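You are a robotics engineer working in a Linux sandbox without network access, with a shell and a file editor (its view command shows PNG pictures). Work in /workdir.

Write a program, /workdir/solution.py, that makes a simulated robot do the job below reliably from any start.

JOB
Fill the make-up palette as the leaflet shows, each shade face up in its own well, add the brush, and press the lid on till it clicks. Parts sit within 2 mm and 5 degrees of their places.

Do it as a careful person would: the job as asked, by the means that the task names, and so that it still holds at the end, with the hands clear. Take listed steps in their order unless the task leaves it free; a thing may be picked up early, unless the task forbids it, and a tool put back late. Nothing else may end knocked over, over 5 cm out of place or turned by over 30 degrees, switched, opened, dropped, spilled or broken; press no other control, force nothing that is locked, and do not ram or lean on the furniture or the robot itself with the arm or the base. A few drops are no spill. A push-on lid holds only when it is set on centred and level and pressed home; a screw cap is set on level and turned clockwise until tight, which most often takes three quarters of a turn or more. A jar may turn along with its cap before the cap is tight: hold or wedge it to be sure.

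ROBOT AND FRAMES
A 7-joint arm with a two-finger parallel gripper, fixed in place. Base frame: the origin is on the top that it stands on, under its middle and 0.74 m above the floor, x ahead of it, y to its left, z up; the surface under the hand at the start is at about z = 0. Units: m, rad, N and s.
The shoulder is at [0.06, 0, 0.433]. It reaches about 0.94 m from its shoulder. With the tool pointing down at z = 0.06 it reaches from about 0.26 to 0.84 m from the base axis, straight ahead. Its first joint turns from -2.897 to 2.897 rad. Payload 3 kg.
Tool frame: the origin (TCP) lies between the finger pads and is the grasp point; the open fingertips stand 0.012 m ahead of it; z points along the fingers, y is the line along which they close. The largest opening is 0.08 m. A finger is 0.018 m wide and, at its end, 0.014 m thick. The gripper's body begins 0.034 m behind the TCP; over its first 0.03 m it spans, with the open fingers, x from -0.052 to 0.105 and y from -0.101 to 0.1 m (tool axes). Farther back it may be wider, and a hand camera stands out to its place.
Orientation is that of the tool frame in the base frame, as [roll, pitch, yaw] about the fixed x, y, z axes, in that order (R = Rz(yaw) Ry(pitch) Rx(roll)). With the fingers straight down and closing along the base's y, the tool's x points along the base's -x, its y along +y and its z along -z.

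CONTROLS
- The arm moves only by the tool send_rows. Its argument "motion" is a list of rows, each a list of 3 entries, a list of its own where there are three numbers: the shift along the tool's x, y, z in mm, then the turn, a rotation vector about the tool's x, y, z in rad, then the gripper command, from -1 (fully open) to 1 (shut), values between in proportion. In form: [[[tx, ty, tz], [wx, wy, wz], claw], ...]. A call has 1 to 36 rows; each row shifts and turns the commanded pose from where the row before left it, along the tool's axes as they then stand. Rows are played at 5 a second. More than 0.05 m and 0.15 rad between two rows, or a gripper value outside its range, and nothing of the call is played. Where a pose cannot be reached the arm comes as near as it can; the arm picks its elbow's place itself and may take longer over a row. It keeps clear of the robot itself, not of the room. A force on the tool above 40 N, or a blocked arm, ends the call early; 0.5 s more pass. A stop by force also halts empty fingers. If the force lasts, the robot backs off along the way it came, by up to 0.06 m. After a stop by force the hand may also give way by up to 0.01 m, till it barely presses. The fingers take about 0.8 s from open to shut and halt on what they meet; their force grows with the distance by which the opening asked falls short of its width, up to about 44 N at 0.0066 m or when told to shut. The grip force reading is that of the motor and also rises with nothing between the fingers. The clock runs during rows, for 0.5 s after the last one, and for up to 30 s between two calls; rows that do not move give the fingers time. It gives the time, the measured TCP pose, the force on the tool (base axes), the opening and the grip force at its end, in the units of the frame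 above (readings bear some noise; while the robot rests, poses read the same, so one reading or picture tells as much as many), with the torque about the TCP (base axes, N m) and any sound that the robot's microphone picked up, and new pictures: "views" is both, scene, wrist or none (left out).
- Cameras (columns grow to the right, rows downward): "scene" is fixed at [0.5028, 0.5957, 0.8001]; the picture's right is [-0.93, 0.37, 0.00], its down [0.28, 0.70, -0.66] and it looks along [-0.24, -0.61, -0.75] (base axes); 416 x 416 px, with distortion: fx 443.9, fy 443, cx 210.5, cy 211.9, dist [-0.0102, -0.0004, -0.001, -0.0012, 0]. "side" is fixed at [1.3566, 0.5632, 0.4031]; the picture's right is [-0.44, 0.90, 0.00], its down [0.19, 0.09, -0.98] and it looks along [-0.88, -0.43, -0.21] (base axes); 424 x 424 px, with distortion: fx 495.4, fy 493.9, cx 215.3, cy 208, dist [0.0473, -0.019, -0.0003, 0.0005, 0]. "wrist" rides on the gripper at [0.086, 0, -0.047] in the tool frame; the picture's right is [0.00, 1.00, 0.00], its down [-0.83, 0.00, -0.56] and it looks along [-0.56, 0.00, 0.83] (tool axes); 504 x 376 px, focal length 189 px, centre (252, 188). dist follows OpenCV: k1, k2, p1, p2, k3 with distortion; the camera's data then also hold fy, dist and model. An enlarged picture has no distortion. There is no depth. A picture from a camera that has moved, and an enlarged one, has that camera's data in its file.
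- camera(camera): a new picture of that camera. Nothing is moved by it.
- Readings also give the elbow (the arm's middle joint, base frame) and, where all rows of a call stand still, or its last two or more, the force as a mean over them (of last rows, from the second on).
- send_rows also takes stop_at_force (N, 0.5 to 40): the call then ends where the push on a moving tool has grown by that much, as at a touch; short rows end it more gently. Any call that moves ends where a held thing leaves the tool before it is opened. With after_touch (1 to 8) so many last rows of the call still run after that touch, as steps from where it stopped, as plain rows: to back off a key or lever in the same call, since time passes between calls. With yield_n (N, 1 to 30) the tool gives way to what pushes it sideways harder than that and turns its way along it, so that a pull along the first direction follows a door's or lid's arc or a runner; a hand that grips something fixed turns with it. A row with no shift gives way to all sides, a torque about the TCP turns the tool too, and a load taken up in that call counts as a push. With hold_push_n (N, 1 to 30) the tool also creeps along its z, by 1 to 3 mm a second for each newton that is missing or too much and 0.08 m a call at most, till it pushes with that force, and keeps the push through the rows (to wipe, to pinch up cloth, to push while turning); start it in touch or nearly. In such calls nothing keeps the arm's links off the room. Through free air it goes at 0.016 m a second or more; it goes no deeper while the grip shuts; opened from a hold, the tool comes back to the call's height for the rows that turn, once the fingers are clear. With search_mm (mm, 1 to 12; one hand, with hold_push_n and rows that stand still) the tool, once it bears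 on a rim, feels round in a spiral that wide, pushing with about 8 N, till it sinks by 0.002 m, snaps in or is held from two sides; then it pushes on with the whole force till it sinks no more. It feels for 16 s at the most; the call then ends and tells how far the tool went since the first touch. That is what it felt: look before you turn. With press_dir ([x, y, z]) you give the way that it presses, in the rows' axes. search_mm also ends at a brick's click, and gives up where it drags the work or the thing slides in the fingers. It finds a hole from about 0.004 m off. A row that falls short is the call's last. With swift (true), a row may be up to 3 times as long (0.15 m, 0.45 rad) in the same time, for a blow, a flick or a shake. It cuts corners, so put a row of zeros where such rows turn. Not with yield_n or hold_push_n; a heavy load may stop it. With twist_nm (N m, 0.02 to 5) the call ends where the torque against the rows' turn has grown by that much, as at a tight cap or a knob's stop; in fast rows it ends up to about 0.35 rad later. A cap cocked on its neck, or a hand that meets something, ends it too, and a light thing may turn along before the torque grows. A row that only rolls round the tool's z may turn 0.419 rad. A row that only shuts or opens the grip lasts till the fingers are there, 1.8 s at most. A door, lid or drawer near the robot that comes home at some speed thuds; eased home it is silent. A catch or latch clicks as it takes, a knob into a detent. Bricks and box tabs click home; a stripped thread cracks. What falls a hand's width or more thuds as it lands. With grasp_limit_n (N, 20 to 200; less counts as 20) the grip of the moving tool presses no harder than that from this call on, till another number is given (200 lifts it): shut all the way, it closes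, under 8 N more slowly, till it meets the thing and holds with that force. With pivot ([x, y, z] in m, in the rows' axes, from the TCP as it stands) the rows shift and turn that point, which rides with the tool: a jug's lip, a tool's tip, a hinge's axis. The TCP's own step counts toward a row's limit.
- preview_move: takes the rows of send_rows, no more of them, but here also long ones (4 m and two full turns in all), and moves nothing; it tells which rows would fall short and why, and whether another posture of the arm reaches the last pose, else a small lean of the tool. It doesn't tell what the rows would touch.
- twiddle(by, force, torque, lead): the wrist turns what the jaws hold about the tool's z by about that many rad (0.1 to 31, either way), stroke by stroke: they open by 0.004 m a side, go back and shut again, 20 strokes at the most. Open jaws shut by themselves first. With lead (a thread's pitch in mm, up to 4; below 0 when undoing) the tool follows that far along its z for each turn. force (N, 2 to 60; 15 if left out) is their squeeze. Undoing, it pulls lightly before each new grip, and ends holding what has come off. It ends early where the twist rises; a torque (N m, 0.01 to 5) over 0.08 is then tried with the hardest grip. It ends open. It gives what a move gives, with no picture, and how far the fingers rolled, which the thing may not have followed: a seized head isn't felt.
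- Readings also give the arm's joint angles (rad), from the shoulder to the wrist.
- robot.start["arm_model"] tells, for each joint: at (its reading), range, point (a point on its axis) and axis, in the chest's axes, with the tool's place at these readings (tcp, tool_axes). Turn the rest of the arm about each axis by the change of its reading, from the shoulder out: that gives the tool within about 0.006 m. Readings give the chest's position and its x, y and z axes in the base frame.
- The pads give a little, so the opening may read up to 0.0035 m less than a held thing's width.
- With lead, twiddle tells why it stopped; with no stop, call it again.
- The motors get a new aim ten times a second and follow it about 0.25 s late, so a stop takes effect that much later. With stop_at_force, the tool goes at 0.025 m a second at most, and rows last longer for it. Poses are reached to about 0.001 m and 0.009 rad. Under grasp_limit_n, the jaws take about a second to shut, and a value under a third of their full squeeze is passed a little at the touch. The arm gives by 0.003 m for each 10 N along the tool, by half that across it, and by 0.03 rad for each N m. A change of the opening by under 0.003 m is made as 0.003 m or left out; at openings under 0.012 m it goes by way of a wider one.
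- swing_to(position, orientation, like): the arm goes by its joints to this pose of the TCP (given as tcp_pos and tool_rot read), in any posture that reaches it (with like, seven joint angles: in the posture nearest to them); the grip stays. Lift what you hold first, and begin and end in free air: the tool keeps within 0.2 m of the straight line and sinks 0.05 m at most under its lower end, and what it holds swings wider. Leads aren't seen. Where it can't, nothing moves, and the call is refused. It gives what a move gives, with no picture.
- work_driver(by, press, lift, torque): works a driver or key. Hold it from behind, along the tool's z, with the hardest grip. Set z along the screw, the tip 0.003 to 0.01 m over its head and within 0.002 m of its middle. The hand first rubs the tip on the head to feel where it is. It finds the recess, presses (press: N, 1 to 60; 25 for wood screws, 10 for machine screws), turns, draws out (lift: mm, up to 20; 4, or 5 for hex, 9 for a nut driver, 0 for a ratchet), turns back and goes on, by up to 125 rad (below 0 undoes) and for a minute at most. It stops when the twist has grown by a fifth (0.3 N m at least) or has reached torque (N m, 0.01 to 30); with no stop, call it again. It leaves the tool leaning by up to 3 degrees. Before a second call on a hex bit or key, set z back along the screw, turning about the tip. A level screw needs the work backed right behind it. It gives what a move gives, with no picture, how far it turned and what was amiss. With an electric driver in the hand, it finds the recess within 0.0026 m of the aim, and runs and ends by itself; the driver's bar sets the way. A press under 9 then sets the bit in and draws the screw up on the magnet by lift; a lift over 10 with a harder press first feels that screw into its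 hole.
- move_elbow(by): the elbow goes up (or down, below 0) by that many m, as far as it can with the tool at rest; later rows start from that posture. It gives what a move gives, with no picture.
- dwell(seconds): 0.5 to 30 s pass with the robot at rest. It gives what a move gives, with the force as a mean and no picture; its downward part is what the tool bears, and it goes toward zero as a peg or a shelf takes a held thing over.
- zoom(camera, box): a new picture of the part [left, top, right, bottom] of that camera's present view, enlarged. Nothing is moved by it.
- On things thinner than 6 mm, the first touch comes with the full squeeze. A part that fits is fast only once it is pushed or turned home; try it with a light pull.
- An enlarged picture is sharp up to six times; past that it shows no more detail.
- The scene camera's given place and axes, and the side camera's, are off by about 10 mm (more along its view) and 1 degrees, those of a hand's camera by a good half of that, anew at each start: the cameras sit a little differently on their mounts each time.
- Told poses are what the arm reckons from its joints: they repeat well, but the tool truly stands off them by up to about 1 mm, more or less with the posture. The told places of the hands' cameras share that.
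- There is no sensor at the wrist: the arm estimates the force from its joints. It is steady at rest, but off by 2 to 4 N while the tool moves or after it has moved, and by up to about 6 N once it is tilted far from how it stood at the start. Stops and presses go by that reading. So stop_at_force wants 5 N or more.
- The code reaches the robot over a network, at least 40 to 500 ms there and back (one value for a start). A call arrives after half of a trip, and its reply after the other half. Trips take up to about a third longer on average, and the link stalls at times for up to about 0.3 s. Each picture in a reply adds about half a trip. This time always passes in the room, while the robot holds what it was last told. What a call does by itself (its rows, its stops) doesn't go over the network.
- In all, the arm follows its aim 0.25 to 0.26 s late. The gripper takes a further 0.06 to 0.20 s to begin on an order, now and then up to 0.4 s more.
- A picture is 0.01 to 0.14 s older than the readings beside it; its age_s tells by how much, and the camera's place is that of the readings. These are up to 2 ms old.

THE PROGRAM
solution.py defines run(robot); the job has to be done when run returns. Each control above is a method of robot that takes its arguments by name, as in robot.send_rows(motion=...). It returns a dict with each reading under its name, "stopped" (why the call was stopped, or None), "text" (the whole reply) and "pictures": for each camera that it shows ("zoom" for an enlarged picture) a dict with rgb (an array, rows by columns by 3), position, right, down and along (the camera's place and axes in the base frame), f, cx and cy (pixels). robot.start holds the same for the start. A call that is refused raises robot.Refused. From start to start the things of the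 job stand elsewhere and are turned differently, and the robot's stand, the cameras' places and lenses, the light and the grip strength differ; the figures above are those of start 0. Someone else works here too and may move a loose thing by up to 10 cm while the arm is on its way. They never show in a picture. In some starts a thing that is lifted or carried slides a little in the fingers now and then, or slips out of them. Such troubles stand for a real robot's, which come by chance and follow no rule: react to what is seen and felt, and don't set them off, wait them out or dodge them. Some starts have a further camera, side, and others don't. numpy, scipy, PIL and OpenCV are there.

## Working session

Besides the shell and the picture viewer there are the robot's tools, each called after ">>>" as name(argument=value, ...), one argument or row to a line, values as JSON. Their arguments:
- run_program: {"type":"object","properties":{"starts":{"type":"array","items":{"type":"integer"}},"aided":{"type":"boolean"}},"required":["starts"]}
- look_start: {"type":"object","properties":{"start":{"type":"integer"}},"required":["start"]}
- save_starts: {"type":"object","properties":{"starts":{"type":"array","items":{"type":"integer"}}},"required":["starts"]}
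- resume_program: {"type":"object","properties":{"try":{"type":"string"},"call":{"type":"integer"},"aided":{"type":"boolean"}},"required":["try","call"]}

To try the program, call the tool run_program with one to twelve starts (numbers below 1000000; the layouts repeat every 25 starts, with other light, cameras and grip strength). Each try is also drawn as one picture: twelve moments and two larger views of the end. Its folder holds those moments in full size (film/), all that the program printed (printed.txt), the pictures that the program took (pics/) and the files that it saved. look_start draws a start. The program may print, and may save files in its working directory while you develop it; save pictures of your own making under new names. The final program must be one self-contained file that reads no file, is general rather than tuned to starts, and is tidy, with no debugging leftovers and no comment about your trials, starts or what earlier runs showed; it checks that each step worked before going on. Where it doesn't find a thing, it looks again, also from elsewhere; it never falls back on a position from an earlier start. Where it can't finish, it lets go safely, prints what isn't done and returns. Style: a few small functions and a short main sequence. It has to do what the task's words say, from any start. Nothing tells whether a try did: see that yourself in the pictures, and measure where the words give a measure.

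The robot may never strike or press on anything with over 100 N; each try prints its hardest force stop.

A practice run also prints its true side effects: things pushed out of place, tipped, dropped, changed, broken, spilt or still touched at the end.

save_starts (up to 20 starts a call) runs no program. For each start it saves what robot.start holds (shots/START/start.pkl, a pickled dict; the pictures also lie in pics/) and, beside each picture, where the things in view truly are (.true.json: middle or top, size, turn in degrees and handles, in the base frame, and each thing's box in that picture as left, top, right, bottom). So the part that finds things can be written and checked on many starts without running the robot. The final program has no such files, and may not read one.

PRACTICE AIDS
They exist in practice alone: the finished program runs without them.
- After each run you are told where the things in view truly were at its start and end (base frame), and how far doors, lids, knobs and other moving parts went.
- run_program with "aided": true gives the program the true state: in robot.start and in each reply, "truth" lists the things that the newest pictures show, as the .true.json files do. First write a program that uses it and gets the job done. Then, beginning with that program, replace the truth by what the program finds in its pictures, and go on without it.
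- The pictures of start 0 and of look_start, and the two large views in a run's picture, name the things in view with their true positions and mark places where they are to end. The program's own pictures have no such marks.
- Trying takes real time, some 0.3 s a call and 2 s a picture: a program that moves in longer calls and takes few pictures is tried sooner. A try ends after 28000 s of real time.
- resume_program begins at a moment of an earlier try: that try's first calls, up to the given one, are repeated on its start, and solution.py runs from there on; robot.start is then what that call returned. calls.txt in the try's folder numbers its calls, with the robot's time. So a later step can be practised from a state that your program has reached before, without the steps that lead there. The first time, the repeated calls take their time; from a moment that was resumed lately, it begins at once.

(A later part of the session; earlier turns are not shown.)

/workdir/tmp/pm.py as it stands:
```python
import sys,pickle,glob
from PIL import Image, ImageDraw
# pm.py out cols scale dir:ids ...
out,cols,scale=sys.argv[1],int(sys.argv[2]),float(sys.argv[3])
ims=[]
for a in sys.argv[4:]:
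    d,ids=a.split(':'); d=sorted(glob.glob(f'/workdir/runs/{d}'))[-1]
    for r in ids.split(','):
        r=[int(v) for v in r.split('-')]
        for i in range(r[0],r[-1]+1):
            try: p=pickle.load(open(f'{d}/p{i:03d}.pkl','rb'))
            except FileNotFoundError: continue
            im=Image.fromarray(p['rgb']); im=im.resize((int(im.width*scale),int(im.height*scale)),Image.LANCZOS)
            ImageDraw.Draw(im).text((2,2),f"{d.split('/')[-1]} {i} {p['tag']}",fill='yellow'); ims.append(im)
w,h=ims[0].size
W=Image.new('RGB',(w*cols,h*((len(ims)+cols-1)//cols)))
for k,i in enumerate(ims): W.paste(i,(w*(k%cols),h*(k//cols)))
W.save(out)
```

```bash
cd /workdir; sed -n '/^== white/,$p' runs/016_start9/log.txt | grep -v -e '  q ' -e 'visit.*ok' -e shade -e opened -e '\[pic' | cut -c1-170 | sed 's/np.float64//g' | head -230 | awk 'NR<=135'
```

```text
== white None
  plan None cost 4.55 slant 130.0 hold [-4.0, 0.0, 11.0] lean 50.0 open 0.044 free -4.0158
   visit [-0.184, -0.2039, 0.0508] no
TROUBLE white the grip was out of reach
== white None
  plan None cost 4.5534 slant 130.0 hold [-4.0, 0.0, 11.0] lean 50.0 open 0.044 free -4.0158
   visit [-0.1604, -0.2118, 0.0508] no
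TROUBLE white the grip was out of reach
== white None
  plan None cost 4.6198 slant 160.0 hold [4.0, 0.0, 11.0] lean 20.0 open 0.044 free 1.7934
   pregrasp [-0.7587, 2.2696, 0.0] [-0.0, -0.0, 0.0] 0.3852
   at grip [0.1453, -0.0836, -0.3761] [-0.0009, -0.0031, 0.0019] [-0.6, -0.6, 1.2]
   shut 0.0291 21.9 0.03 [-0.6, -0.6, 1.0] [0.0566, -0.0524, -0.3439]
   in hand [0.9434, -0.0834, -1.617] [-1.7439, 0.2373, 0.6347] 0.9342 [(0.85), (0.37), (0.23), (0.31)]
   down [-0.0334, 0.477, 0.8123] 104.7627 [1.1, 0.0, 4.2]
   untwist [2.196, 0.309, -1.89, 2.878, 0.707, 0.464, -1.679] 272.8
        -> [0.503, -0.147, -0.424, 2.918, -0.175, 0.358, -1.073] 276.6 None
  inspect white [-0.32, 0.1519, 0.0346] -> [-0.3249, 0.1497, 0.0318] 93.6612 0.5103
     2nd [-0.3241, 0.1502, 0.0333] 90.6308 0.5444
     3rd [-0.3242, 0.1502, 0.0331] 90.7472 0.5806
   bottom? 0.4974 0.7119 0.6002
FOUND white [-0.3242, 0.1502, 0.0331] 90.7472 -152.399
== white None
  plan white cost 2.6074 slant 90.0 hold [-4.0, 0.0, 4.0] lean 0.7472 open 0.044 free 0.3
   pregrasp [-0.1612, -0.1371, -0.0] [-0.0, 0.0, 0.0] 0.607
   at grip [-0.1754, -0.1446, 0.4204] [-0.0004, -0.001, 0.0027] [1.2, 0.0, 1.2]
   shut 0.0288 22.5 0.03 [1.2, 1.0, 0.7] [-0.2358, -0.3354, 0.3212]
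   in hand [-0.2503, 0.5703, -0.7957] [-0.0, 1.174, -0.5156] 0.9926 [(0.91), (0.82), (0.91), (0.25)]
   down [-0.3107, -0.383, -0.9583] 33.826 [2.0, 0.4, 2.5]
  inspect white [-0.3203, 0.1511, 0.0298] -> [-0.3226, 0.1491, 0.025] 0.4369 0.637
     2nd [-0.3228, 0.1488, 0.0238] 2.4035 0.571
     3rd [-0.3228, 0.1489, 0.0237] 2.1505 0.5601
   bottom? 0.6965 0.7413 0.58
FOUND white [-0.3228, 0.1489, 0.0233] 0.0 -47.0703
== white None
  plan white cost 0.3585 slant 0.0 hold [0.0, 0.0, 11.0] lean 0.0 open 0.044 free 4.3
   pregrasp [-0.0597, 0.1348, -0.0] [-0.0, 0.0, -0.0] 0.5598
   at grip [-0.099, 0.213, 0.1004] [-0.0016, 0.007, 0.0083] [-0.6, -1.6, 0.8]
   shut 0.0283 22.0 0.03 [-0.9, 0.3, 0.7] [-0.5285, 0.3289, 0.5025]
   wells [0.1389, 0.5243, 0.3306] [0.0, 0.0, 0.0007] 0.8629
   in hand [-2.2466, 0.6125, 1.8218] [-0.2524, 0.3468, 0.0] 0.9188 [(0.84), (0.84), (0.21), (0.24)]
   bottom? 0.624 0.8518 0.5041
   wells [-0.1428, 0.5701, 0.5907] [0.0, 0.0, 0.0008] 0.8443
   in hand [-0.4859, -0.2039, -0.2028] [-0.1567, -0.4326, 0.0009] 0.9335 [(0.85), (0.22), (0.22), (0.8)]
   bottom? 0.6509 0.8537 0.5107
   in [-0.7936, -0.057, 0.8457] [1.7, 0.7, 0.8] depth 4.4689
   confirm 0.4893
  inspect white [-0.085, 0.044, 0.0323] -> [-0.085, 0.0443, 0.0313] 8.1378 0.3947
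     2nd [-0.0838, 0.0443, 0.0323] 1.0514 0.4632
   untwist [-2.274, 0.298, 1.89, 2.875, -0.682, 0.457, -1.925] 373.3
        -> [0.066, -0.136, -0.307, 2.913, -0.124, 0.363, -2.313] 378.1 None
     3rd [-0.0838, 0.0445, 0.0324] 0.8377 0.463
   bottom? 0.4067 0.5014 0.5641
FOUND white [-0.0838, 0.0445, 0.0324] 0.8377 -35.1323
   seated white [1.3852, -0.0253, 0.1243] 0.8377
== gold None
  plan gold cost 0.3591 slant 0.0 hold [0.0, 0.0, 11.0] lean 0.0 open 0.044 free 4.3
   untwist [0.518, -0.173, -0.717, 2.913, -0.323, 0.37, 1.068] 393.3
        -> [-0.393, -0.141, 0.312, 2.92, 0.12, 0.356, 0.764] 396.0 None
   pregrasp [-0.4848, -0.5128, 0.0] [-0.0, -0.0, 0.0] 0.8483
   at grip [1.0761, -0.5457, 0.2013] [0.0036, -0.003, 0.0002] [-0.8, -0.3, -0.1]
   shut 0.0288 21.7 0.03 [-0.9, -0.3, 0.3] [1.0666, -0.6864, 0.4007]
   wells [0.7505, 0.5103, 0.6219] [0.0, 0.0, 0.0001] 0.862
   in hand [-1.133, 0.5146, 0.3113] [0.5602, 0.6128, 0.0] 0.9699 [(0.89), (0.89), (0.22), (0.32)]
   in [-0.9021, 0.0029, 1.1903] [1.0, 0.0, 6.0] depth 3.0011
   confirm 0.854
   seated gold [1.0715, -0.0859, 2.6284] 10.1864
  inspect white [-0.041, 0.044, 0.0323] -> [-0.039, 0.0444, 0.0351] 10.4761 0.9353
     2nd [-0.0388, 0.0443, 0.0352] 10.5926 0.8966
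   bottom? 0.5785 0.8731 0.6181
FOUND gold [-0.0388, 0.0443, 0.0352] 10.5926 -179.1326
   seated gold [1.5016, -0.1731, 2.894] 10.5926
TROUBLE gold it does not sit in its place
== gold None
  plan gold cost 0.6351 slant 0.0 hold [-4.0, 0.0, 12.0] lean 10.5926 open 0.044 free 5.3
   pregrasp [0.0207, -0.06, 0.0] [0.0, -0.0, 0.0] 0.8935
   at grip [0.2184, 0.397, -0.2907] [-0.0017, 0.0029, 0.0003] [-0.2, -0.9, 1.1]
   shut 0.0286 21.9 0.03 [0.1, -1.1, 0.1] [0.5205, 0.2594, -0.3334]
   wells [0.7901, 0.3042, 0.4206] [0.0, -0.0, 0.0012] 0.8608
   in hand [-1.0744, 0.5377, 0.9367] [-1.0726, 0.7822, 0.0] 0.9619 [(0.88), (0.34), (0.88), (0.27)]
   in [-0.3819, -0.0663, 0.7303] [0.4, -1.0, 0.4] depth 3.5208
   confirm 0.6975
   seated gold [0.6849, -0.3823, 0.4886] 0.7717
   seated gold [0.6849, -0.3823, 0.4886] 0.7717
== orange None
  plan orange cost 0.3596 slant 0.0 hold [0.0, 0.0, 11.0] lean 0.0 open 0.044 free 4.3
   pregrasp [-0.1509, -0.0473, 0.0] [0.0, 0.0, -0.0] 0.8251
   at grip [-0.0123, 0.0277, 0.4001] [0.0016, 0.005, -0.0031] [-0.5, -1.7, 0.4]
   shut 0.0286 22.0 0.03 [-0.5, -1.5, 0.4] [-0.1006, 0.0746, 0.4006]
   wells [0.6779, 0.109, 0.4572] [0.0, -0.0, 0.0004] 0.8287
   in hand [0.1035, 0.1804, 0.4155] [-0.9633, 0.6414, 0.0] 0.8581 [(0.78), (0.21), (0.27), (0.2)]
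   in [0.1978, -0.3801, -0.3164] [-0.2, -0.2, -0.3] depth 3.2
   confirm 0.8932
   seated orange [0.5657, -0.8131, 0.8463] 0.1454
   seated orange [0.5657, -0.8131, 0.8463] 0.1454
== pink None
  plan pink cost 0.3651 slant 0.0 hold [0.0, 0.0, 11.0] lean 0.0 open 0.044 free 4.3
   pregrasp [-0.095, -0.2077, 0.0] [0.0, 0.0, 0.0] 0.6757
   at grip [-0.1896, -0.1165, 0.3998] [-0.0016, -0.002, -0.0043] [-0.5, -0.9, 0.0]
   shut 0.0291 22.0 0.03 [-0.6, -0.6, -0.4] [-0.0735, 0.2244, -0.2005]
   wells [0.6193, 0.0851, 0.7201] [-0.0, -0.0, -0.0036] 0.6518
   in hand [-0.8031, -0.0394, 0.2818] [0.1278, 0.6877, 0.0] 0.9961 [(0.92), (0.19), (0.25), (0.87)]
   in [0.0057, -0.2141, 0.0312] [1.4, -0.4, 0.8] depth 3.1998
   confirm 0.6465
   seated pink [-1.4055, -0.1364, -2.0573] 1.2809
  inspect white [-0.085, 0.0, 0.0323] -> [-0.0928, 0.0069, 0.0178] 9.855 0.0
     2nd [-0.0844, -0.0002, 0.033] 0.1706 0.6639
     3rd [-0.0844, -0.0002, 0.033] 0.2216 0.6874
   bottom? 0.5443 0.7328 0.5668
FOUND pink [-0.0844, -0.0002, 0.033] 0.2216 154.2507
   seated pink [0.0234, -0.5669, 0.733] 0.2216
== purple None
  plan None cost 6.5739 slant 175.0 hold [0.0, 0.0, 11.0] lean 5.0 open 0.044 free 5.5118
   untwist [-2.009, 0.539, 1.682, 2.834, -1.021, 0.641, -1.929] 534.2
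        -> [0.223, -0.143, -0.353, 2.911, -0.134, 0.37, -2.538] 538.8 None
   pregrasp [0.2045, -0.1996, -0.0] [0.0, -0.0, -0.0] 0.4219
   at grip [-0.2944, -0.261, 10.1029] [0.0014, -0.0023, -0.0018] [-0.5, -0.2, 0.0]
  inspect white [-0.0871, -0.158, 0.0053] -> [-0.0866, -0.1575, 0.0065] 3.5963 0.8828
     2nd [-0.087, -0.1578, 0.0067] 177.3195 0.8433
   bottom? 0.8571 0.5526 0.5676
FOUND None [-0.087, -0.1578, 0.0053] 180.0 87.8702
TROUBLE purple the hand met something on its way down
== purple None
  plan None cost 6.6602 slant 165.0 hold [0.0, 0.0, 11.0] lean 15.0 open 0.044 free 3.9366
   pregrasp [-0.1106, 0.8656, 0.0] [-0.0, -0.0, -0.0] 0.4656
   at grip [-0.8483, 0.1236, 0.2655] [-0.0013, 0.0018, -0.0013] [0.0, -1.3, 0.5]
   shut 0.0286 22.4 0.03 [-0.1, -1.3, 1.3] [-0.732, 0.2237, 0.6067]
   in hand [1.5524, 0.1013, -0.3599] [0.0703, 3.1021, 0.0188] 1.0261 [(0.95), (0.2), (0.28), (0.2)]
   down [-0.7998, 0.2137, 0.6919] 178.1021 [-0.1, -0.5, 4.2]
  inspect white [-0.2044, 0.0959, 0.0245] -> [-0.2048, 0.096, 0.0246] 177.2247 0.8418
     2nd [-0.2046, 0.096, 0.0246] 177.148 0.8773
   bottom? 0.8701 0.5666 0.6848
FOUND None [-0.2046, 0.096, 0.0233] 180.0 171.483
== purple None
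  plan None cost 4.3829 slant 155.0 hold [4.0, 0.0, 11.0] lean 25.0 open 0.044 free 0.7123
```

```bash
cd /workdir; python3 tmp/pm.py tmp/m.png 4 0.7 016_start1:39-42 016_start9:118-121
```

```text
(no output)
```

View /workdir/tmp/m.png

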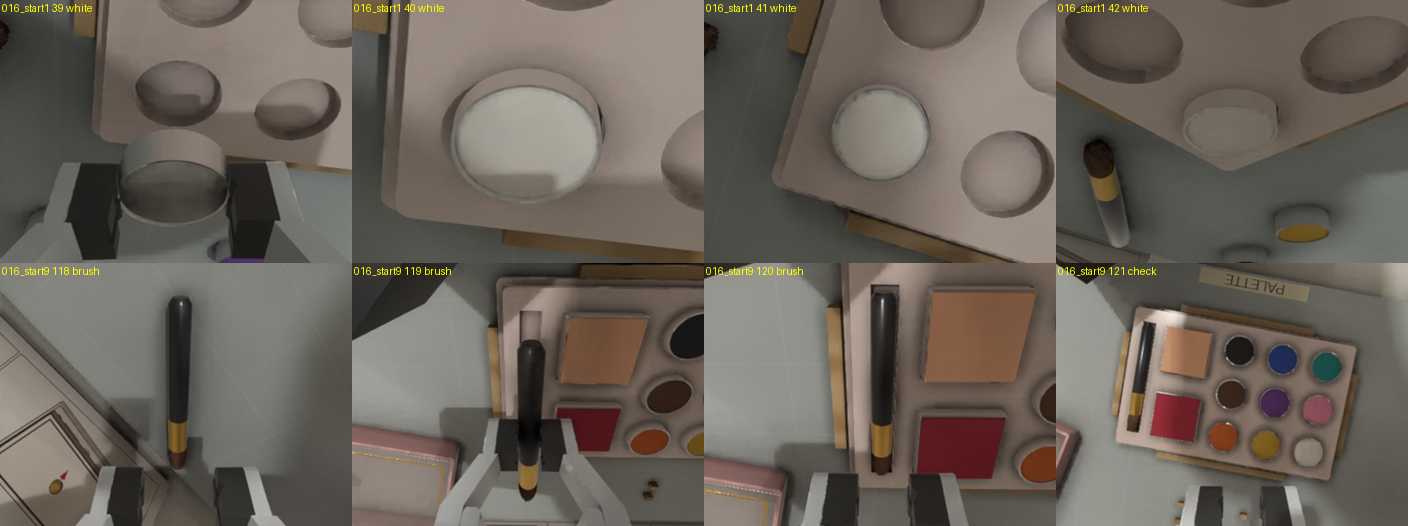

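```bash
cd /workdir; ls; wc -l src/*.py; cat build.sh; cat src/a_core.py
```

```text
__pycache__
build.sh
log.txt
pics
runs
shots
solution.py
src
start0
tmp
  359 src/a_core.py
  112 src/b_vision.py
  121 src/c_parts.py
  187 src/d_room.py
   30 src/dev.py
   78 src/e_case.py
  201 src/f_find.py
  160 src/g_plan.py
  209 src/h_steps.py
   86 src/z_main.py
 1543 total
#!/bin/bash
# build.sh [main]  -> dev solution.py
cd /workdir; cat src/[a-y]_*.py src/dev.py ${1:-src/z_main.py} > solution.py; python3 -m py_compile solution.py && wc -l solution.py
"""Fills the make-up palette as its leaflet shows, adds the brush and presses the lid on.

Places are given in the case's frame: origin on the table under the middle of the case,
x toward the brush slot, y toward the leaflet, z up. Units are m and rad.
"""
from contextlib import suppress
from copy import copy
from dataclasses import dataclass, field
from functools import cache
from itertools import product

import cv2
import numpy as np
from scipy.ndimage import map_coordinates, maximum_filter
from scipy.optimize import least_squares
from scipy.spatial.transform import Rotation

AHEAD, LEFT, UP = np.eye(3)

# The work place.
BOARD = (-0.365, 0.365, -0.130, 0.210)
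BOARD_TOP, CASE_TOP = 0.018, 0.032
CASE = (-0.117, 0.117, -0.074, 0.074)

# The leaflet's steps in their order, each with the middle of its well.
PLAN = {
    "white": (-0.085, 0.044), "gold": (-0.041, 0.044), "orange": (0.003, 0.044),
    "pink": (-0.085, 0.0), "purple": (-0.041, 0.0), "brown": (0.003, 0.0),
    "teal": (-0.085, -0.044), "blue": (-0.041, -0.044), "black": (0.003, -0.044),
    "berry": (0.055, 0.033), "peach": (0.055, -0.033), "brush": (0.097, 0.0),
}
BLUSHERS = ("berry", "peach")
WELL_RADIUS, SQUARE_WELL, SLOT = 0.01535, 0.02347, (0.0066, 0.0569)

# The robot, in its base frame, and its hand, in the tool frame.
SHOULDER = np.array([0.06, 0.0, 0.433])
FINGERTIP = 0.012


class Trouble(Exception):
    """A step did not work; the text says why."""


# ---------------------------------------------------------------- geometry

def turn(vector):
    return Rotation.from_rotvec(vector).as_matrix()


def turn_between(start, end):
    """The rotation vector, in the axes of start, that leads to end."""
    return Rotation.from_matrix(start.T @ end).as_rotvec()


def unit(v):
    return v / (np.linalg.norm(v, axis=-1, keepdims=True) + 1e-12)


def tipping(a, b):
    """The shortest rotation vector that takes direction a to direction b."""
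    axis = np.cross(a, b)
    if np.linalg.norm(axis) < 1e-9:
        axis = np.array([1e-9, 0.0, 0.0])
    return np.arctan2(np.linalg.norm(axis), a @ b) * axis / np.linalg.norm(axis)


def wrap(angle, middle=0.0, period=2 * np.pi):
    return middle + (angle - middle + period / 2) % period - period / 2


def angle(a, b):
    return np.arccos(np.clip(a @ b, -1, 1))


def heading(v):
    return np.arctan2(v[1], v[0])


def tool_axes(yaw, pitch=0.0, roll=0.0):
    """Fingers down and the camera looking toward yaw; a positive pitch raises the camera."""
    return turn(yaw * UP) @ np.diag([-1.0, 1, -1]) @ turn([0, pitch, 0]) @ turn([roll, 0, 0])


@dataclass
class Pose:
    p: np.ndarray
    R: np.ndarray = field(default_factory=lambda: np.eye(3))

    def __call__(self, points):
        return np.asarray(points) @ self.R.T + self.p

    def __mul__(self, other):
        if isinstance(other, Solid):
            return Solid(self * other.pose, other.half, other.round)
        return Pose(self(other.p), self.R @ other.R)

    @property
    def inverse(self):
        return Pose(-self.R.T @ self.p, self.R.T)

    @property
    def tilt(self):
        return np.arccos(np.clip(self.R[2, 2], -1, 1))

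    def moved(self, shift, spin=(0.0, 0.0, 0.0)):
        return Pose(self.p + shift, turn(spin) @ self.R)


@dataclass
class Solid:
    """A box, or a cylinder about its z, with these half sizes."""
    pose: Pose
    half: np.ndarray
    round: bool = False

    def distance(self, points):
        x, y, z = np.abs((points - self.pose.p) @ self.pose.R).T
        if self.round:
            x, y = np.hypot(x, y), 0 * y
        q = np.array([x - self.half[0], y - self.half[1], z - self.half[2]])
        return np.sqrt(np.square(np.maximum(q, 0)).sum(0)) + np.minimum(q.max(0), 0)

    def reach(self, direction):
        """How far it reaches in a direction."""
        own = np.abs(direction @ self.pose.R) * self.half
        return self.pose.p @ direction + own[2] + (np.hypot(*own[:2]) if self.round else own[:2].sum())

    def hides(self, points, eye):
        start = self.pose.inverse(eye)
        ray = self.pose.inverse(points) - start + 1e-12
        a, b = (-self.half - start) / ray, (self.half - start) / ray
        return np.maximum(np.minimum(a, b).max(-1), 0) < np.minimum(np.maximum(a, b).min(-1), 1)


def box(x, y, z):
    """The solid that spans these ranges."""
    ranges = np.sort([x, y, z])
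    return Solid(Pose(ranges.mean(1)), np.ptp(ranges, axis=1) / 2)


def disc(radius, half_height):
    return Solid(Pose(np.zeros(3)), np.array([radius, radius, half_height]), round=True)


def ring(radius, z=0.0, count=48):
    """Points of a circle and their outward directions."""
    a = np.linspace(0, 2 * np.pi, count, endpoint=False)
    out = np.c_[np.cos(a), np.sin(a), 0 * a]
    return out * radius + z * UP, out


def frame(half_x, half_y, z=0.0, gap=0.003, trim=0.002):
    """Points along the sides of a rectangle and their outward directions."""
    points, out = [], []
    for (across, along), axis, sign in product([(half_x, half_y)], (0, 1), (-1, 1)):
        if axis:
            across, along = along, across
        t = np.linspace(trim - along, along - trim, max(int(2 * along / gap), 4))
        side = np.zeros((len(t), 3))
        side[:, axis], side[:, 1 - axis], side[:, 2] = sign * across, t, z
        points.append(side)
        out.append(np.tile(sign * np.eye(3)[axis], (len(t), 1)))
    return np.vstack(points), np.vstack(out)


def block(x, y, z, gap=1.0):
    """A grid of points that fills the box with these ranges."""
    ticks = [np.linspace(*r, int(abs(r[1] - r[0]) / gap) + 2) for r in (x, y, z)]
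    return np.stack(np.meshgrid(*ticks), -1).reshape(-1, 3)


# ---------------------------------------------------------------- pictures

class Picture:
    """A picture with the pose of its camera (right, down, along)."""

    def __init__(self, data, camera):
        self.rgb, self.camera = data["rgb"], camera
        self.f, self.centre = data["f"], np.array([data["cx"], data["cy"]]) - 0.5
        self.size = np.array(self.rgb.shape[1::-1])
        self.smooth = cv2.GaussianBlur(self.rgb.astype(np.float32), (0, 0), 0.8)
        self.in_the_way = []

    def project(self, points, camera=None):
        q = (camera or self.camera).inverse(points)
        return self.f * q[..., :2] / np.maximum(q[..., 2:], 1e-3) + self.centre

    def on_plane(self, pixels, z):
        rays = np.insert((np.asarray(pixels) - self.centre) / self.f, 2, 1.0, axis=-1)
        rays = rays @ self.camera.R.T
        return self.camera.p + rays * (z - self.camera.p[2]) / rays[..., 2:]

    def shows(self, points, margin=3):
        pixels = self.project(points)
        seen = np.all((pixels > margin) & (pixels < self.size - 1 - margin), axis=-1)
        for solid in self.in_the_way:
            seen &= ~solid.hides(points, self.camera.p)
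        return seen

    def colours(self, pixels):
        at = [pixels[..., 1], pixels[..., 0]]
        return np.stack([map_coordinates(self.smooth[..., k], at, order=1, mode="nearest")
                         for k in range(self.smooth.shape[2])], -1)

    def seen_from(self, frame):
        """The same picture with its camera given in another frame."""
        other = copy(self)
        other.camera = frame.inverse * self.camera
        other.in_the_way = [frame.inverse * solid for solid in self.in_the_way]
        return other

    def yellowness(self):
        """The same picture with one channel in which gold stands out."""
        other = copy(self)
        other.smooth = np.maximum(20 + 100 * np.log((self.smooth[..., 1:2] + 8) / (self.smooth[..., 2:] + 8)), 0)
        return other

    def from_above(self, area, z, step):
        """The plane at height z as a map (columns along x, rows along y), and what is in view."""
        x, y = np.meshgrid(np.arange(*area[:2], step), np.arange(*area[2:], step))
        points = np.dstack([x, y, 0 * x + z])
        pixels = self.project(points).astype(np.float32)
        flat = cv2.remap(self.smooth, pixels, None, cv2.INTER_LINEAR, borderMode=cv2.BORDER_REPLICATE)
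        return flat.reshape(*x.shape, -1), self.shows(points)


def told_camera(data):
    axes = np.c_[data["right"], data["down"], data["along"]]
    return Pose(np.array(data["position"], float), Rotation.from_matrix(axes).as_matrix())


def told_tool(reply):
    return Pose(np.array(reply["tcp_pos"]), Rotation.from_euler("xyz", reply["tool_rot"]).as_matrix())


# ---------------------------------------------------------------- the arm

def rows_along(poses, claw):
    return [[list(a.R.T @ (b.p - a.p) * 1000), list(turn_between(a.R, b.R)), float(claw)]
            for a, b in zip(poses, poses[1:])]


def straight(a, b, step=0.04, step_turn=0.13):
    """The poses after a on the straight way to b."""
    spin = turn_between(a.R, b.R)
    count = int(max(np.linalg.norm(b.p - a.p) / step, np.linalg.norm(spin) / step_turn)) + 1
    return [Pose(a.p + (b.p - a.p) * t, a.R @ turn(spin * t)) for t in np.arange(1, count + 1) / count]


def to_polar(pose):
    """Bearing, radius, height, yaw and lean of a tool pose as seen from the shoulder."""
    offset = pose.p - SHOULDER
    R = turn(-heading(offset) * UP) @ pose.R
    lean = tipping(-UP, R[:, 2])
    yaw = wrap(heading(-(turn(-lean) @ R)[:, 0]), np.pi / 4)
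    return np.array([heading(offset), np.hypot(*offset[:2]), pose.p[2], yaw, *lean[:2]])


def from_polar(values):
    bearing, radius, z, yaw, *lean = values
    swing = turn(bearing * UP)
    return Pose(swing @ [radius, 0, z] + [SHOULDER[0], 0, 0], swing @ turn([*lean, 0]) @ tool_axes(yaw))


class Arm:
    """The robot, moved and asked for pictures in the case's frame."""

    def __init__(self, robot):
        self.robot, self.reply, self.claw = robot, robot.start, -1.0
        self.base, self.heard = Pose(np.zeros(3)), ""
        self.lens = robot.start["pictures"]["wrist"]
        self.told_mount = told_tool(robot.start).inverse * told_camera(self.lens)
        self.mount_error = Pose(np.zeros(3))

    @property
    def pose(self):
        return self.base * told_tool(self.reply)

    @property
    def mount(self):
        return self.told_mount * self.mount_error

    @property
    def opening(self):
        return self.reply["opening"]

    def send(self, rows, **options):
        """Plays the rows and notes what was heard; returns why they were stopped, or None."""
        for first in range(0, len(rows), 36):
            self.reply = self.robot.send_rows(motion=rows[first:first + 36], **options)
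            self.heard += str(self.reply.get("heard", ""))
            log('      !', self.reply["stopped"], self.reply.get("heard")) if self.reply["stopped"] or self.reply.get("heard") else 0
            if self.reply["stopped"]:
                break
        return self.reply["stopped"]

    def follow(self, poses, **options):
        return self.send(rows_along([self.pose, *poses], self.claw), **options)

    def go(self, goal, step=0.03, **options):
        return self.follow(straight(self.pose, goal, step), **options)

    def set_jaws(self, opening, **options):
        self.claw = float(np.clip(1 - opening / 0.04, -1, 1))
        self.follow([self.pose] * 2, **options)

    def press_down(self, force, **options):
        self.follow([self.pose] * 8, hold_push_n=force, press_dir=list(-self.pose.R[2]), **options)

    @property
    def twisted(self):
        """Whether the elbow has swung far to the side."""
        return abs(self.reply["joint angles"][2]) > 0.8

    def untwist(self):
        """Swings the elbow back to the top, with the tool where it is."""
        bearing, _, _, yaw, *_ = to_polar(told_tool(self.reply))
        log('   untwist', np.array(self.reply["joint angles"]), self.reply["t"])
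        with suppress(self.robot.Refused):
            self.reply = self.robot.swing_to(position=list(self.reply["tcp_pos"]), orientation=list(self.reply["tool_rot"]),
                                             like=[bearing, 0.0, 0.0, 2.5, 0.0, 0.6, -yaw])
        log('        ->', np.array(self.reply["joint angles"]), self.reply["t"], self.reply["stopped"])

    def route(self, goal, height):
        """The poses of a way to goal that swings round the robot at that height or above."""
        ends = [to_polar(self.base.inverse * pose) for pose in (self.pose, goal)]
        raised = [np.array(end) for end in ends]
        if np.linalg.norm(goal.p - self.pose.p) + 0.1 * abs(ends[0][3] - ends[1][3]) > 0.03:
            for values in raised:
                nearest = 0.33 + 0.2 * max(-values[5], 0)
                values[1:3] = np.clip(values[1], nearest, 0.72), max(values[2], height)
        stops, poses = [ends[0], *raised, ends[1]], []
        for a, b in zip(stops, stops[1:]):
            d = np.abs(b - a)
            shift = np.linalg.norm([d[0] * max(a[1], b[1]), d[1], d[2]])
            spin = np.hypot(abs((b - a)[[0, 3]].sum()), np.hypot(*d[4:]) + d[0] * np.hypot(*a[4:]))
            count = int(np.ceil(max(shift / 0.04, spin / 0.115) - 1e-6))
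            poses += [self.base * from_polar(a + (b - a) * (k + 1) / count) for k in range(count)]
        return poses or [goal]

    def can_follow(self, poses):
        stride = len(poses) // 34 + 1
        kept = poses[::-1][::stride][::-1]
        reply = self.robot.preview_move(motion=rows_along([self.pose, *kept], self.claw))
        return "fall short" not in reply["text"]

    def picture(self, at=None, zoom=1.0):
        """A picture by the hand's camera, enlarged round the point at."""
        if at is None:
            data = self.robot.camera(camera="wrist")["pictures"]["wrist"]
        else:
            whole = Picture(self.lens, self.pose * self.mount)
            half = whole.size / zoom / 2
            middle = np.clip(whole.project(at), half, whole.size - half)
            box = [float(v) for v in (*(middle - half), *(middle + half))]
            data = self.robot.zoom(camera="wrist", box=box)["pictures"]["zoom"]
        return Picture(data, self.base * told_camera(data) * self.mount_error)
```

```bash
cd /workdir; cat src/b_vision.py src/c_parts.py src/dev.py
```

```text
# ---------------------------------------------------------------- finding outlines in pictures
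# An outline is a function of the eye's place in a thing's own frame. It gives the points of the
# edges that are seen from there and their directions, with the plainer side of each on its left.

def edge_maps(picture, area, z, step):
    """For each of twelve directions, a map of how clearly an edge crosses it in the plane at z."""
    flat, seen = picture.from_above(area, z, step)
    blurred = cv2.GaussianBlur(np.log(flat + 25), (0, 0), 0.7)
    dx, dy = (cv2.Sobel(blurred, cv2.CV_32F, *order, scale=1 / 8).reshape(flat.shape) for order in ((1, 0), (0, 1)))
    slopes = [np.linalg.norm(np.cos(a) * dx + np.sin(a) * dy, axis=2) for a in np.arange(12) * np.pi / 12]
    clear = [np.maximum(slopes[k] - 1.5 * slopes[k - 6], 0) * seen for k in range(12)]
    return [np.float32(c / (c + 0.025)) for c in clear]


def match(picture, outline, poses, reach, step):
    """Slides the outline of each pose over the level plane, by up to reach.

    Gives a map of the best scores and a function that gives the pose behind a cell of that map."""
    middle = np.mean([pose.p for pose in poses], axis=0)
    shapes = []
    for pose in poses:
        points, tangents = outline(pose.inverse(picture.camera.p))
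        a, b = (picture.on_plane(picture.project(pose(q)), middle[2]) for q in (points, points + 1e-4 * tangents))
        direction = np.round(heading((b - a).T) / np.pi * 12 + 6).astype(int) % 12
        shapes.append(np.c_[np.round((a - middle)[:, :2] / step).astype(int), direction])
    slide, pad = int(reach / step), min(max(np.abs(shape[:, :2]).max() for shape in shapes), 400)
    half = (slide + pad) * step
    maps = edge_maps(picture, (middle[0] - half, middle[0] + half + step / 2,
                               middle[1] - half, middle[1] + half + step / 2), middle[2], step)
    scores = np.ones((len(poses), 2 * slide + 1, 2 * slide + 1), np.float32)
    for score, shape in zip(scores, shapes):
        shape = np.clip(shape, -pad, pad) + [pad, pad, 0]
        sector = (shape[:, 2] - np.bincount(shape[:, 2]).argmax() + 1) % 12 // 3
        groups = [shape[sector == k] for k in range(4) if np.sum(sector == k) > 3]
        for group in groups:
            score *= sum(maps[k][y:y + 2 * slide + 1, x:x + 2 * slide + 1] for x, y, k in group) / len(group)
        score **= 1 / len(groups)
    return scores, lambda k, row, column: poses[k].moved(np.array([column - slide, row - slide, 0]) * step)


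def best_matches(pictures, outline, poses, reach, step, count=1):
    """The count poses that match best, each slid to its best place, with their scores."""
    scores, pose_at = match(pictures[0], outline, poses, reach, step)
    for picture in pictures[1:]:
        scores += maximum_filter(match(picture, outline, poses, reach, step)[0], (1, 5, 5))
    best = scores.max((1, 2)) / len(pictures)
    return [(best[k], pose_at(k, *np.unravel_index(scores[k].argmax(), scores[k].shape)))
            for k in np.argsort(-best)[:count]]


def find_edges(picture, points, tangents, reach):
    """Looks across each point, from its plain side on, for the first strong edge.

    Gives its pixel, the normal there and its strength."""
    pixels = picture.project(points)
    along = picture.project(points + 0.0004 * tangents) - pixels
    normals = unit(along)[:, ::-1] * [-1, 1]
    reach = max(reach * picture.f / np.linalg.norm(points.mean(0) - picture.camera.p), 1.5)
    steps = np.arange(-reach - 0.5, reach + 0.51, 0.25)
    profile = np.mean([picture.colours((pixels + k * along)[:, None] + steps[:, None] * normals[:, None])
                       for k in range(-2, 3)], axis=0)
    slope = np.linalg.norm(profile[:, 4:] - profile[:, :-4], axis=2) / np.sqrt(profile.shape[2])
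    before, middle, after = slope[:, :-2], slope[:, 1:-1], slope[:, 2:]
    peaks = (middle > before) & (middle >= after) & (middle > 0.35 * slope.max(1, keepdims=True))
    first = np.arange(len(points)), peaks.argmax(1)
    shift = 0.5 * (after - before)[first] / np.maximum((2 * middle - before - after)[first], 1e-6)
    offsets = steps[3:][first[1]] + 0.25 * np.clip(shift, -0.5, 0.5)
    return pixels + offsets[:, None] * normals, normals, middle[first] * peaks.any(1)


def fit(pictures, outline, start, spread, reaches):
    """Fits a pose to the edges near its outline; spread is how far its six values may be off.

    Each camera but the last may shift a little. Gives the pose and how well the edges bear it
    out, from 0 to 1."""
    spread = np.r_[spread, [0.0002] * 3 * (len(pictures) - 1)]
    x, prior, support = 0 * spread, 1 / np.square(spread), 0.0

    def poses(x):
        return [start.moved(x[:3] + shift, x[3:6]) for shift in (*x[6:].reshape(-1, 3), 0)]

    def misses(x):
        return np.concatenate([np.sum((picture.project(pose(points)) - found) * normals, 1)
                               for pose, (picture, points, found, normals, _) in zip(poses(x), seen)])

    for reach in reaches:
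        seen = []
        for picture, pose in zip(pictures, poses(x)):
            points, tangents = outline(pose.inverse(picture.camera.p))
            free = picture.shows(pose(points))
            if free.sum() < 8:
                return pose, 0.0
            points, tangents = points[free], tangents[free]
            seen.append((picture, points, *find_edges(picture, pose(points), tangents @ pose.R.T, reach)))
        strength = np.concatenate([view[-1] for view in seen])
        trust = strength ** 2 / (strength ** 2 + 2)
        width = reach * picture.f / np.linalg.norm(pose.p - picture.camera.p)
        for scale in np.maximum(width * np.array([1, 0.5, 0.25, 0.15]), 0.5):
            miss = misses(x)
            slopes = np.transpose([(misses(x + d) - miss) / 1e-6 for d in np.eye(len(x)) * 1e-6])
            weight = trust / (1 + (miss / scale) ** 2)
            x = x - np.linalg.solve(slopes.T * weight @ slopes + np.diag(prior), slopes.T @ (weight * miss) + prior * x)
        support = np.mean(trust / (1 + (misses(x) / 0.8) ** 4))
    return poses(x)[-1], support


def fixed_outline(*pieces):
    """An outline that looks the same from everywhere, from points and the ways off their plain sides."""
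    points, outward = (np.vstack(part) for part in zip(*pieces))
    return lambda eye: (points, np.cross(UP, outward))


# ---------------------------------------------------------------- the parts

def pan_outline(loop, face, bottom, wall):
    """The outline of a pan; its face, its bottom and the foot of its wall are each a size and a height."""
    face, bottom, (foot, out), (top, _) = loop(*face), loop(*bottom), loop(*wall), loop(wall[0], face[1])

    def outline(eye):
        facing = np.sum((eye - foot) * out, 1) > 0
        along = np.cross(UP, out[facing])
        if eye[2] > 0:
            pieces = [(face[0], np.cross(UP, face[1])), (foot[facing], along)]
        else:
            pieces = [(bottom[0], np.cross(bottom[1], UP)), (foot[facing], along), (top[facing], -along)]
        for sign in (-1, 1) if loop is ring else ():
            last = np.flatnonzero(facing & ~np.roll(facing, sign))
            pieces += [(foot[last] * t + top[last] * (1 - t), np.tile(-sign * UP, (len(last), 1)))
                       for t in (0.2, 0.4, 0.6, 0.8)]
        return tuple(np.vstack(part) for part in zip(*pieces))
    return outline


def square(half, z):
    return frame(half, half, z)


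def brush_outline(eye):
    """The brush's two sides, the ends of its ferrule and its own two ends."""
    toward = unit(eye * [0, 1, 1])
    side = np.cross(toward, AHEAD)
    pieces = [(x * AHEAD + sign * 0.006 * side, -sign * AHEAD)
              for x in np.arange(-0.052, 0.025, 0.004) for sign in (-1, 1)]
    for x, radius in ((0.0148, 0.006), (0.0373, 0.0055)):
        pieces += [(x * AHEAD + radius * (np.cos(a) * toward + np.sin(a) * side),
                    np.cos(a) * side - np.sin(a) * toward) for a in np.linspace(-0.9, 0.9, 7)]
    pieces += [(sign * 0.0562 * AHEAD + y * side, sign * side) for sign in (-1, 1) for y in (-0.001, 0.001)]
    return tuple(np.array(part) for part in zip(*pieces))


def lid_outline():
    """Both edges of the lid's gold line, about the middle of its knob."""
    inner, outer = (frame(0.1083 + d, 0.0653 + d, -0.008, gap=0.006, trim=0.004) for d in (-0.0012, 0.0012))
    return fixed_outline(inner, (outer[0], -outer[1]))


def lying(tilts, yaws, spins=(0,)):
    """The axes of a thing that is spun about its own z, tilted and turned, all in degrees."""
    return [Rotation.from_euler("ZYZ", [yaw, tilt, spin], degrees=True).as_matrix()
            for tilt, spin in product(tilts, spins) for yaw in (yaws if tilt % 180 else [0])]


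@dataclass(eq=False)
class Kind:
    """A sort of part. Its frame lies where it is gripped, with z out of its face."""
    shades: dict     # its names, each with the log ratios red / green and blue / green, against the case's
    outline: object
    solids: list     # the first is what the fingers take
    turns: range     # the turns, in degrees, that leave it as it is
    grips: list      # where the hand may take it: from which direction, in degrees, and how far off its middle
    bite: float      # how much of its height the pads must cover
    seat: float      # its height in its place
    lies: list       # the ways in which it may lie
    span: float      # how wide a picture of it has to be

    @property
    def half(self):
        return self.solids[0].half

    def width(self, hold):
        """How wide it is between the fingers."""
        return round(2 * self.solids[0].reach(hold.R[1]), 4)

    def shown_in(self, picture):
        return picture.yellowness() if self is LID else picture

    def rise(self, axes):
        """How far its middle stands over its lowest point."""
        return max(solid.reach(-axes[2]) for solid in self.solids)


PAN = Kind(
    {"white": (-0.05, 0.02), "gold": (0.15, -0.8), "orange": (0.57, -0.56), "pink": (0.41, 0.21),
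     "purple": (0.33, 0.67), "brown": (0.25, -0.18), "teal": (-1.0, 0.02), "blue": (-0.38, 0.64),
     "black": (-0.05, 0.02)},
    pan_outline(ring, (0.0142, 0.0053), (0.014, -0.0053), (0.015, -0.0043)), [disc(0.015, 0.0053)],
    turns=range(0, 360, 10), grips=[(0, 0.0)], bite=0.0048, seat=0.0323,
    lies=lying((0, 20, 40, 52, 64, 78, 90, 180), range(0, 360, 15)), span=0.034)
BLUSHER = Kind(
    {"berry": (0.94, 0.24), "peach": (0.19, -0.16)},
    pan_outline(square, (0.02225, 0.0053), (0.022, -0.0053), (0.0229, -0.0046)),
    [box((-0.023, 0.023), (-0.023, 0.023), (-0.0053, 0.0053))],
    turns=range(0, 360, 90), grips=[(0, 0.0), (0, -0.009), (0, 0.009), (45, 0.0)], bite=0.0048, seat=0.0323,
    lies=lying((0,), (), range(0, 90, 5)) + lying((20, 36), range(0, 360, 90), range(0, 90, 6)), span=0.068)
BRUSH = Kind(
    {"brush": (0.2, -0.7)}, brush_outline, [box((-0.056, 0.056), (-0.006, 0.006), (-0.006, 0.006))],
    turns=range(1), grips=list(product((0, 180), (0.0, -0.012, 0.012, -0.024, 0.024, -0.04))), bite=0.0078, seat=0.033,
    lies=lying((0,), (), range(0, 360, 3)), span=0.12)
LID = Kind(
    {"lid": (0.2, -0.7)}, lid_outline(),
    [disc(0.011, 0.008), box((-0.1165, 0.1165), (-0.0735, 0.0735), (-0.028, -0.008))],
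    turns=range(0, 360, 180), grips=list(product(range(0, 180, 15), [0.0])), bite=0.009, seat=0.054,
    lies=lying((0,), (), range(0, 180, 2)), span=0.26)
KINDS = (LID, BRUSH, BLUSHER, PAN)


@dataclass(eq=False)
class Part:
    kind: Kind
    pose: Pose
    name: object = None  # None while its face is hidden
    placed: bool = False

    @property
    def solids(self):
        return [self.pose * solid for solid in self.kind.solids]

    @property
    def goal(self):
        yaw = np.pi / 2 if self.kind is BRUSH else 0.0
        return Pose(np.array([*PLAN.get(self.name, (0, 0)), self.kind.seat]), turn(yaw * UP))


import pickle as _pk, time as _time
_LOG = open('log.txt', 'w')
def log(*a):
    print(*[np.round(v, 4).tolist() if isinstance(v, (np.ndarray, float, np.floating)) else v for v in a], file=_LOG, flush=True)
_n = [0]
TAG = ['']
TRUTH = {}
_pic = Arm.picture
def _picture(self, at=None, zoom=1.0):
    p = _pic(self, at, zoom)
    _n[0] += 1
    p.id = _n[0]
    _pk.dump(dict(rgb=p.rgb, f=p.f, cx=p.centre[0] + .5, cy=p.centre[1] + .5, cam=(p.camera.p, p.camera.R), base=(self.base.p, self.base.R),
                  tool=(self.pose.p, self.pose.R), mount=(self.mount.p, self.mount.R), opening=self.opening, at=at, tag=TAG[0],
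                  truth=self.reply.get('truth'), joints=self.reply['joint angles']), open(f'p{_n[0]:03d}.pkl', 'wb'))
    log(f'  [pic {_n[0]}]', TAG[0], 't', self.reply['t'], 'cpu', round(_time.process_time(), 1))
    return p
Arm.picture = _picture

def resume(robot, run, pic):
    r = _pk.load(open(f'/workdir/runs/{run}/p{pic:03d}.pkl', 'rb'))
    reply = dict(robot.start); reply["pictures"] = robot.camera(camera="wrist")["pictures"]
    class Proxy:
        start = reply
        def __getattr__(self, k): return getattr(robot, k)
    room = Room(Proxy())
    room.arm.base = Pose(*r['base']); room.arm.mount_error = room.arm.told_mount.inverse * Pose(*r['mount'])
    room.arm.claw = 1 - reply['opening'] / 0.04
    room.case_colour = r.get('case_colour')
    return room
```

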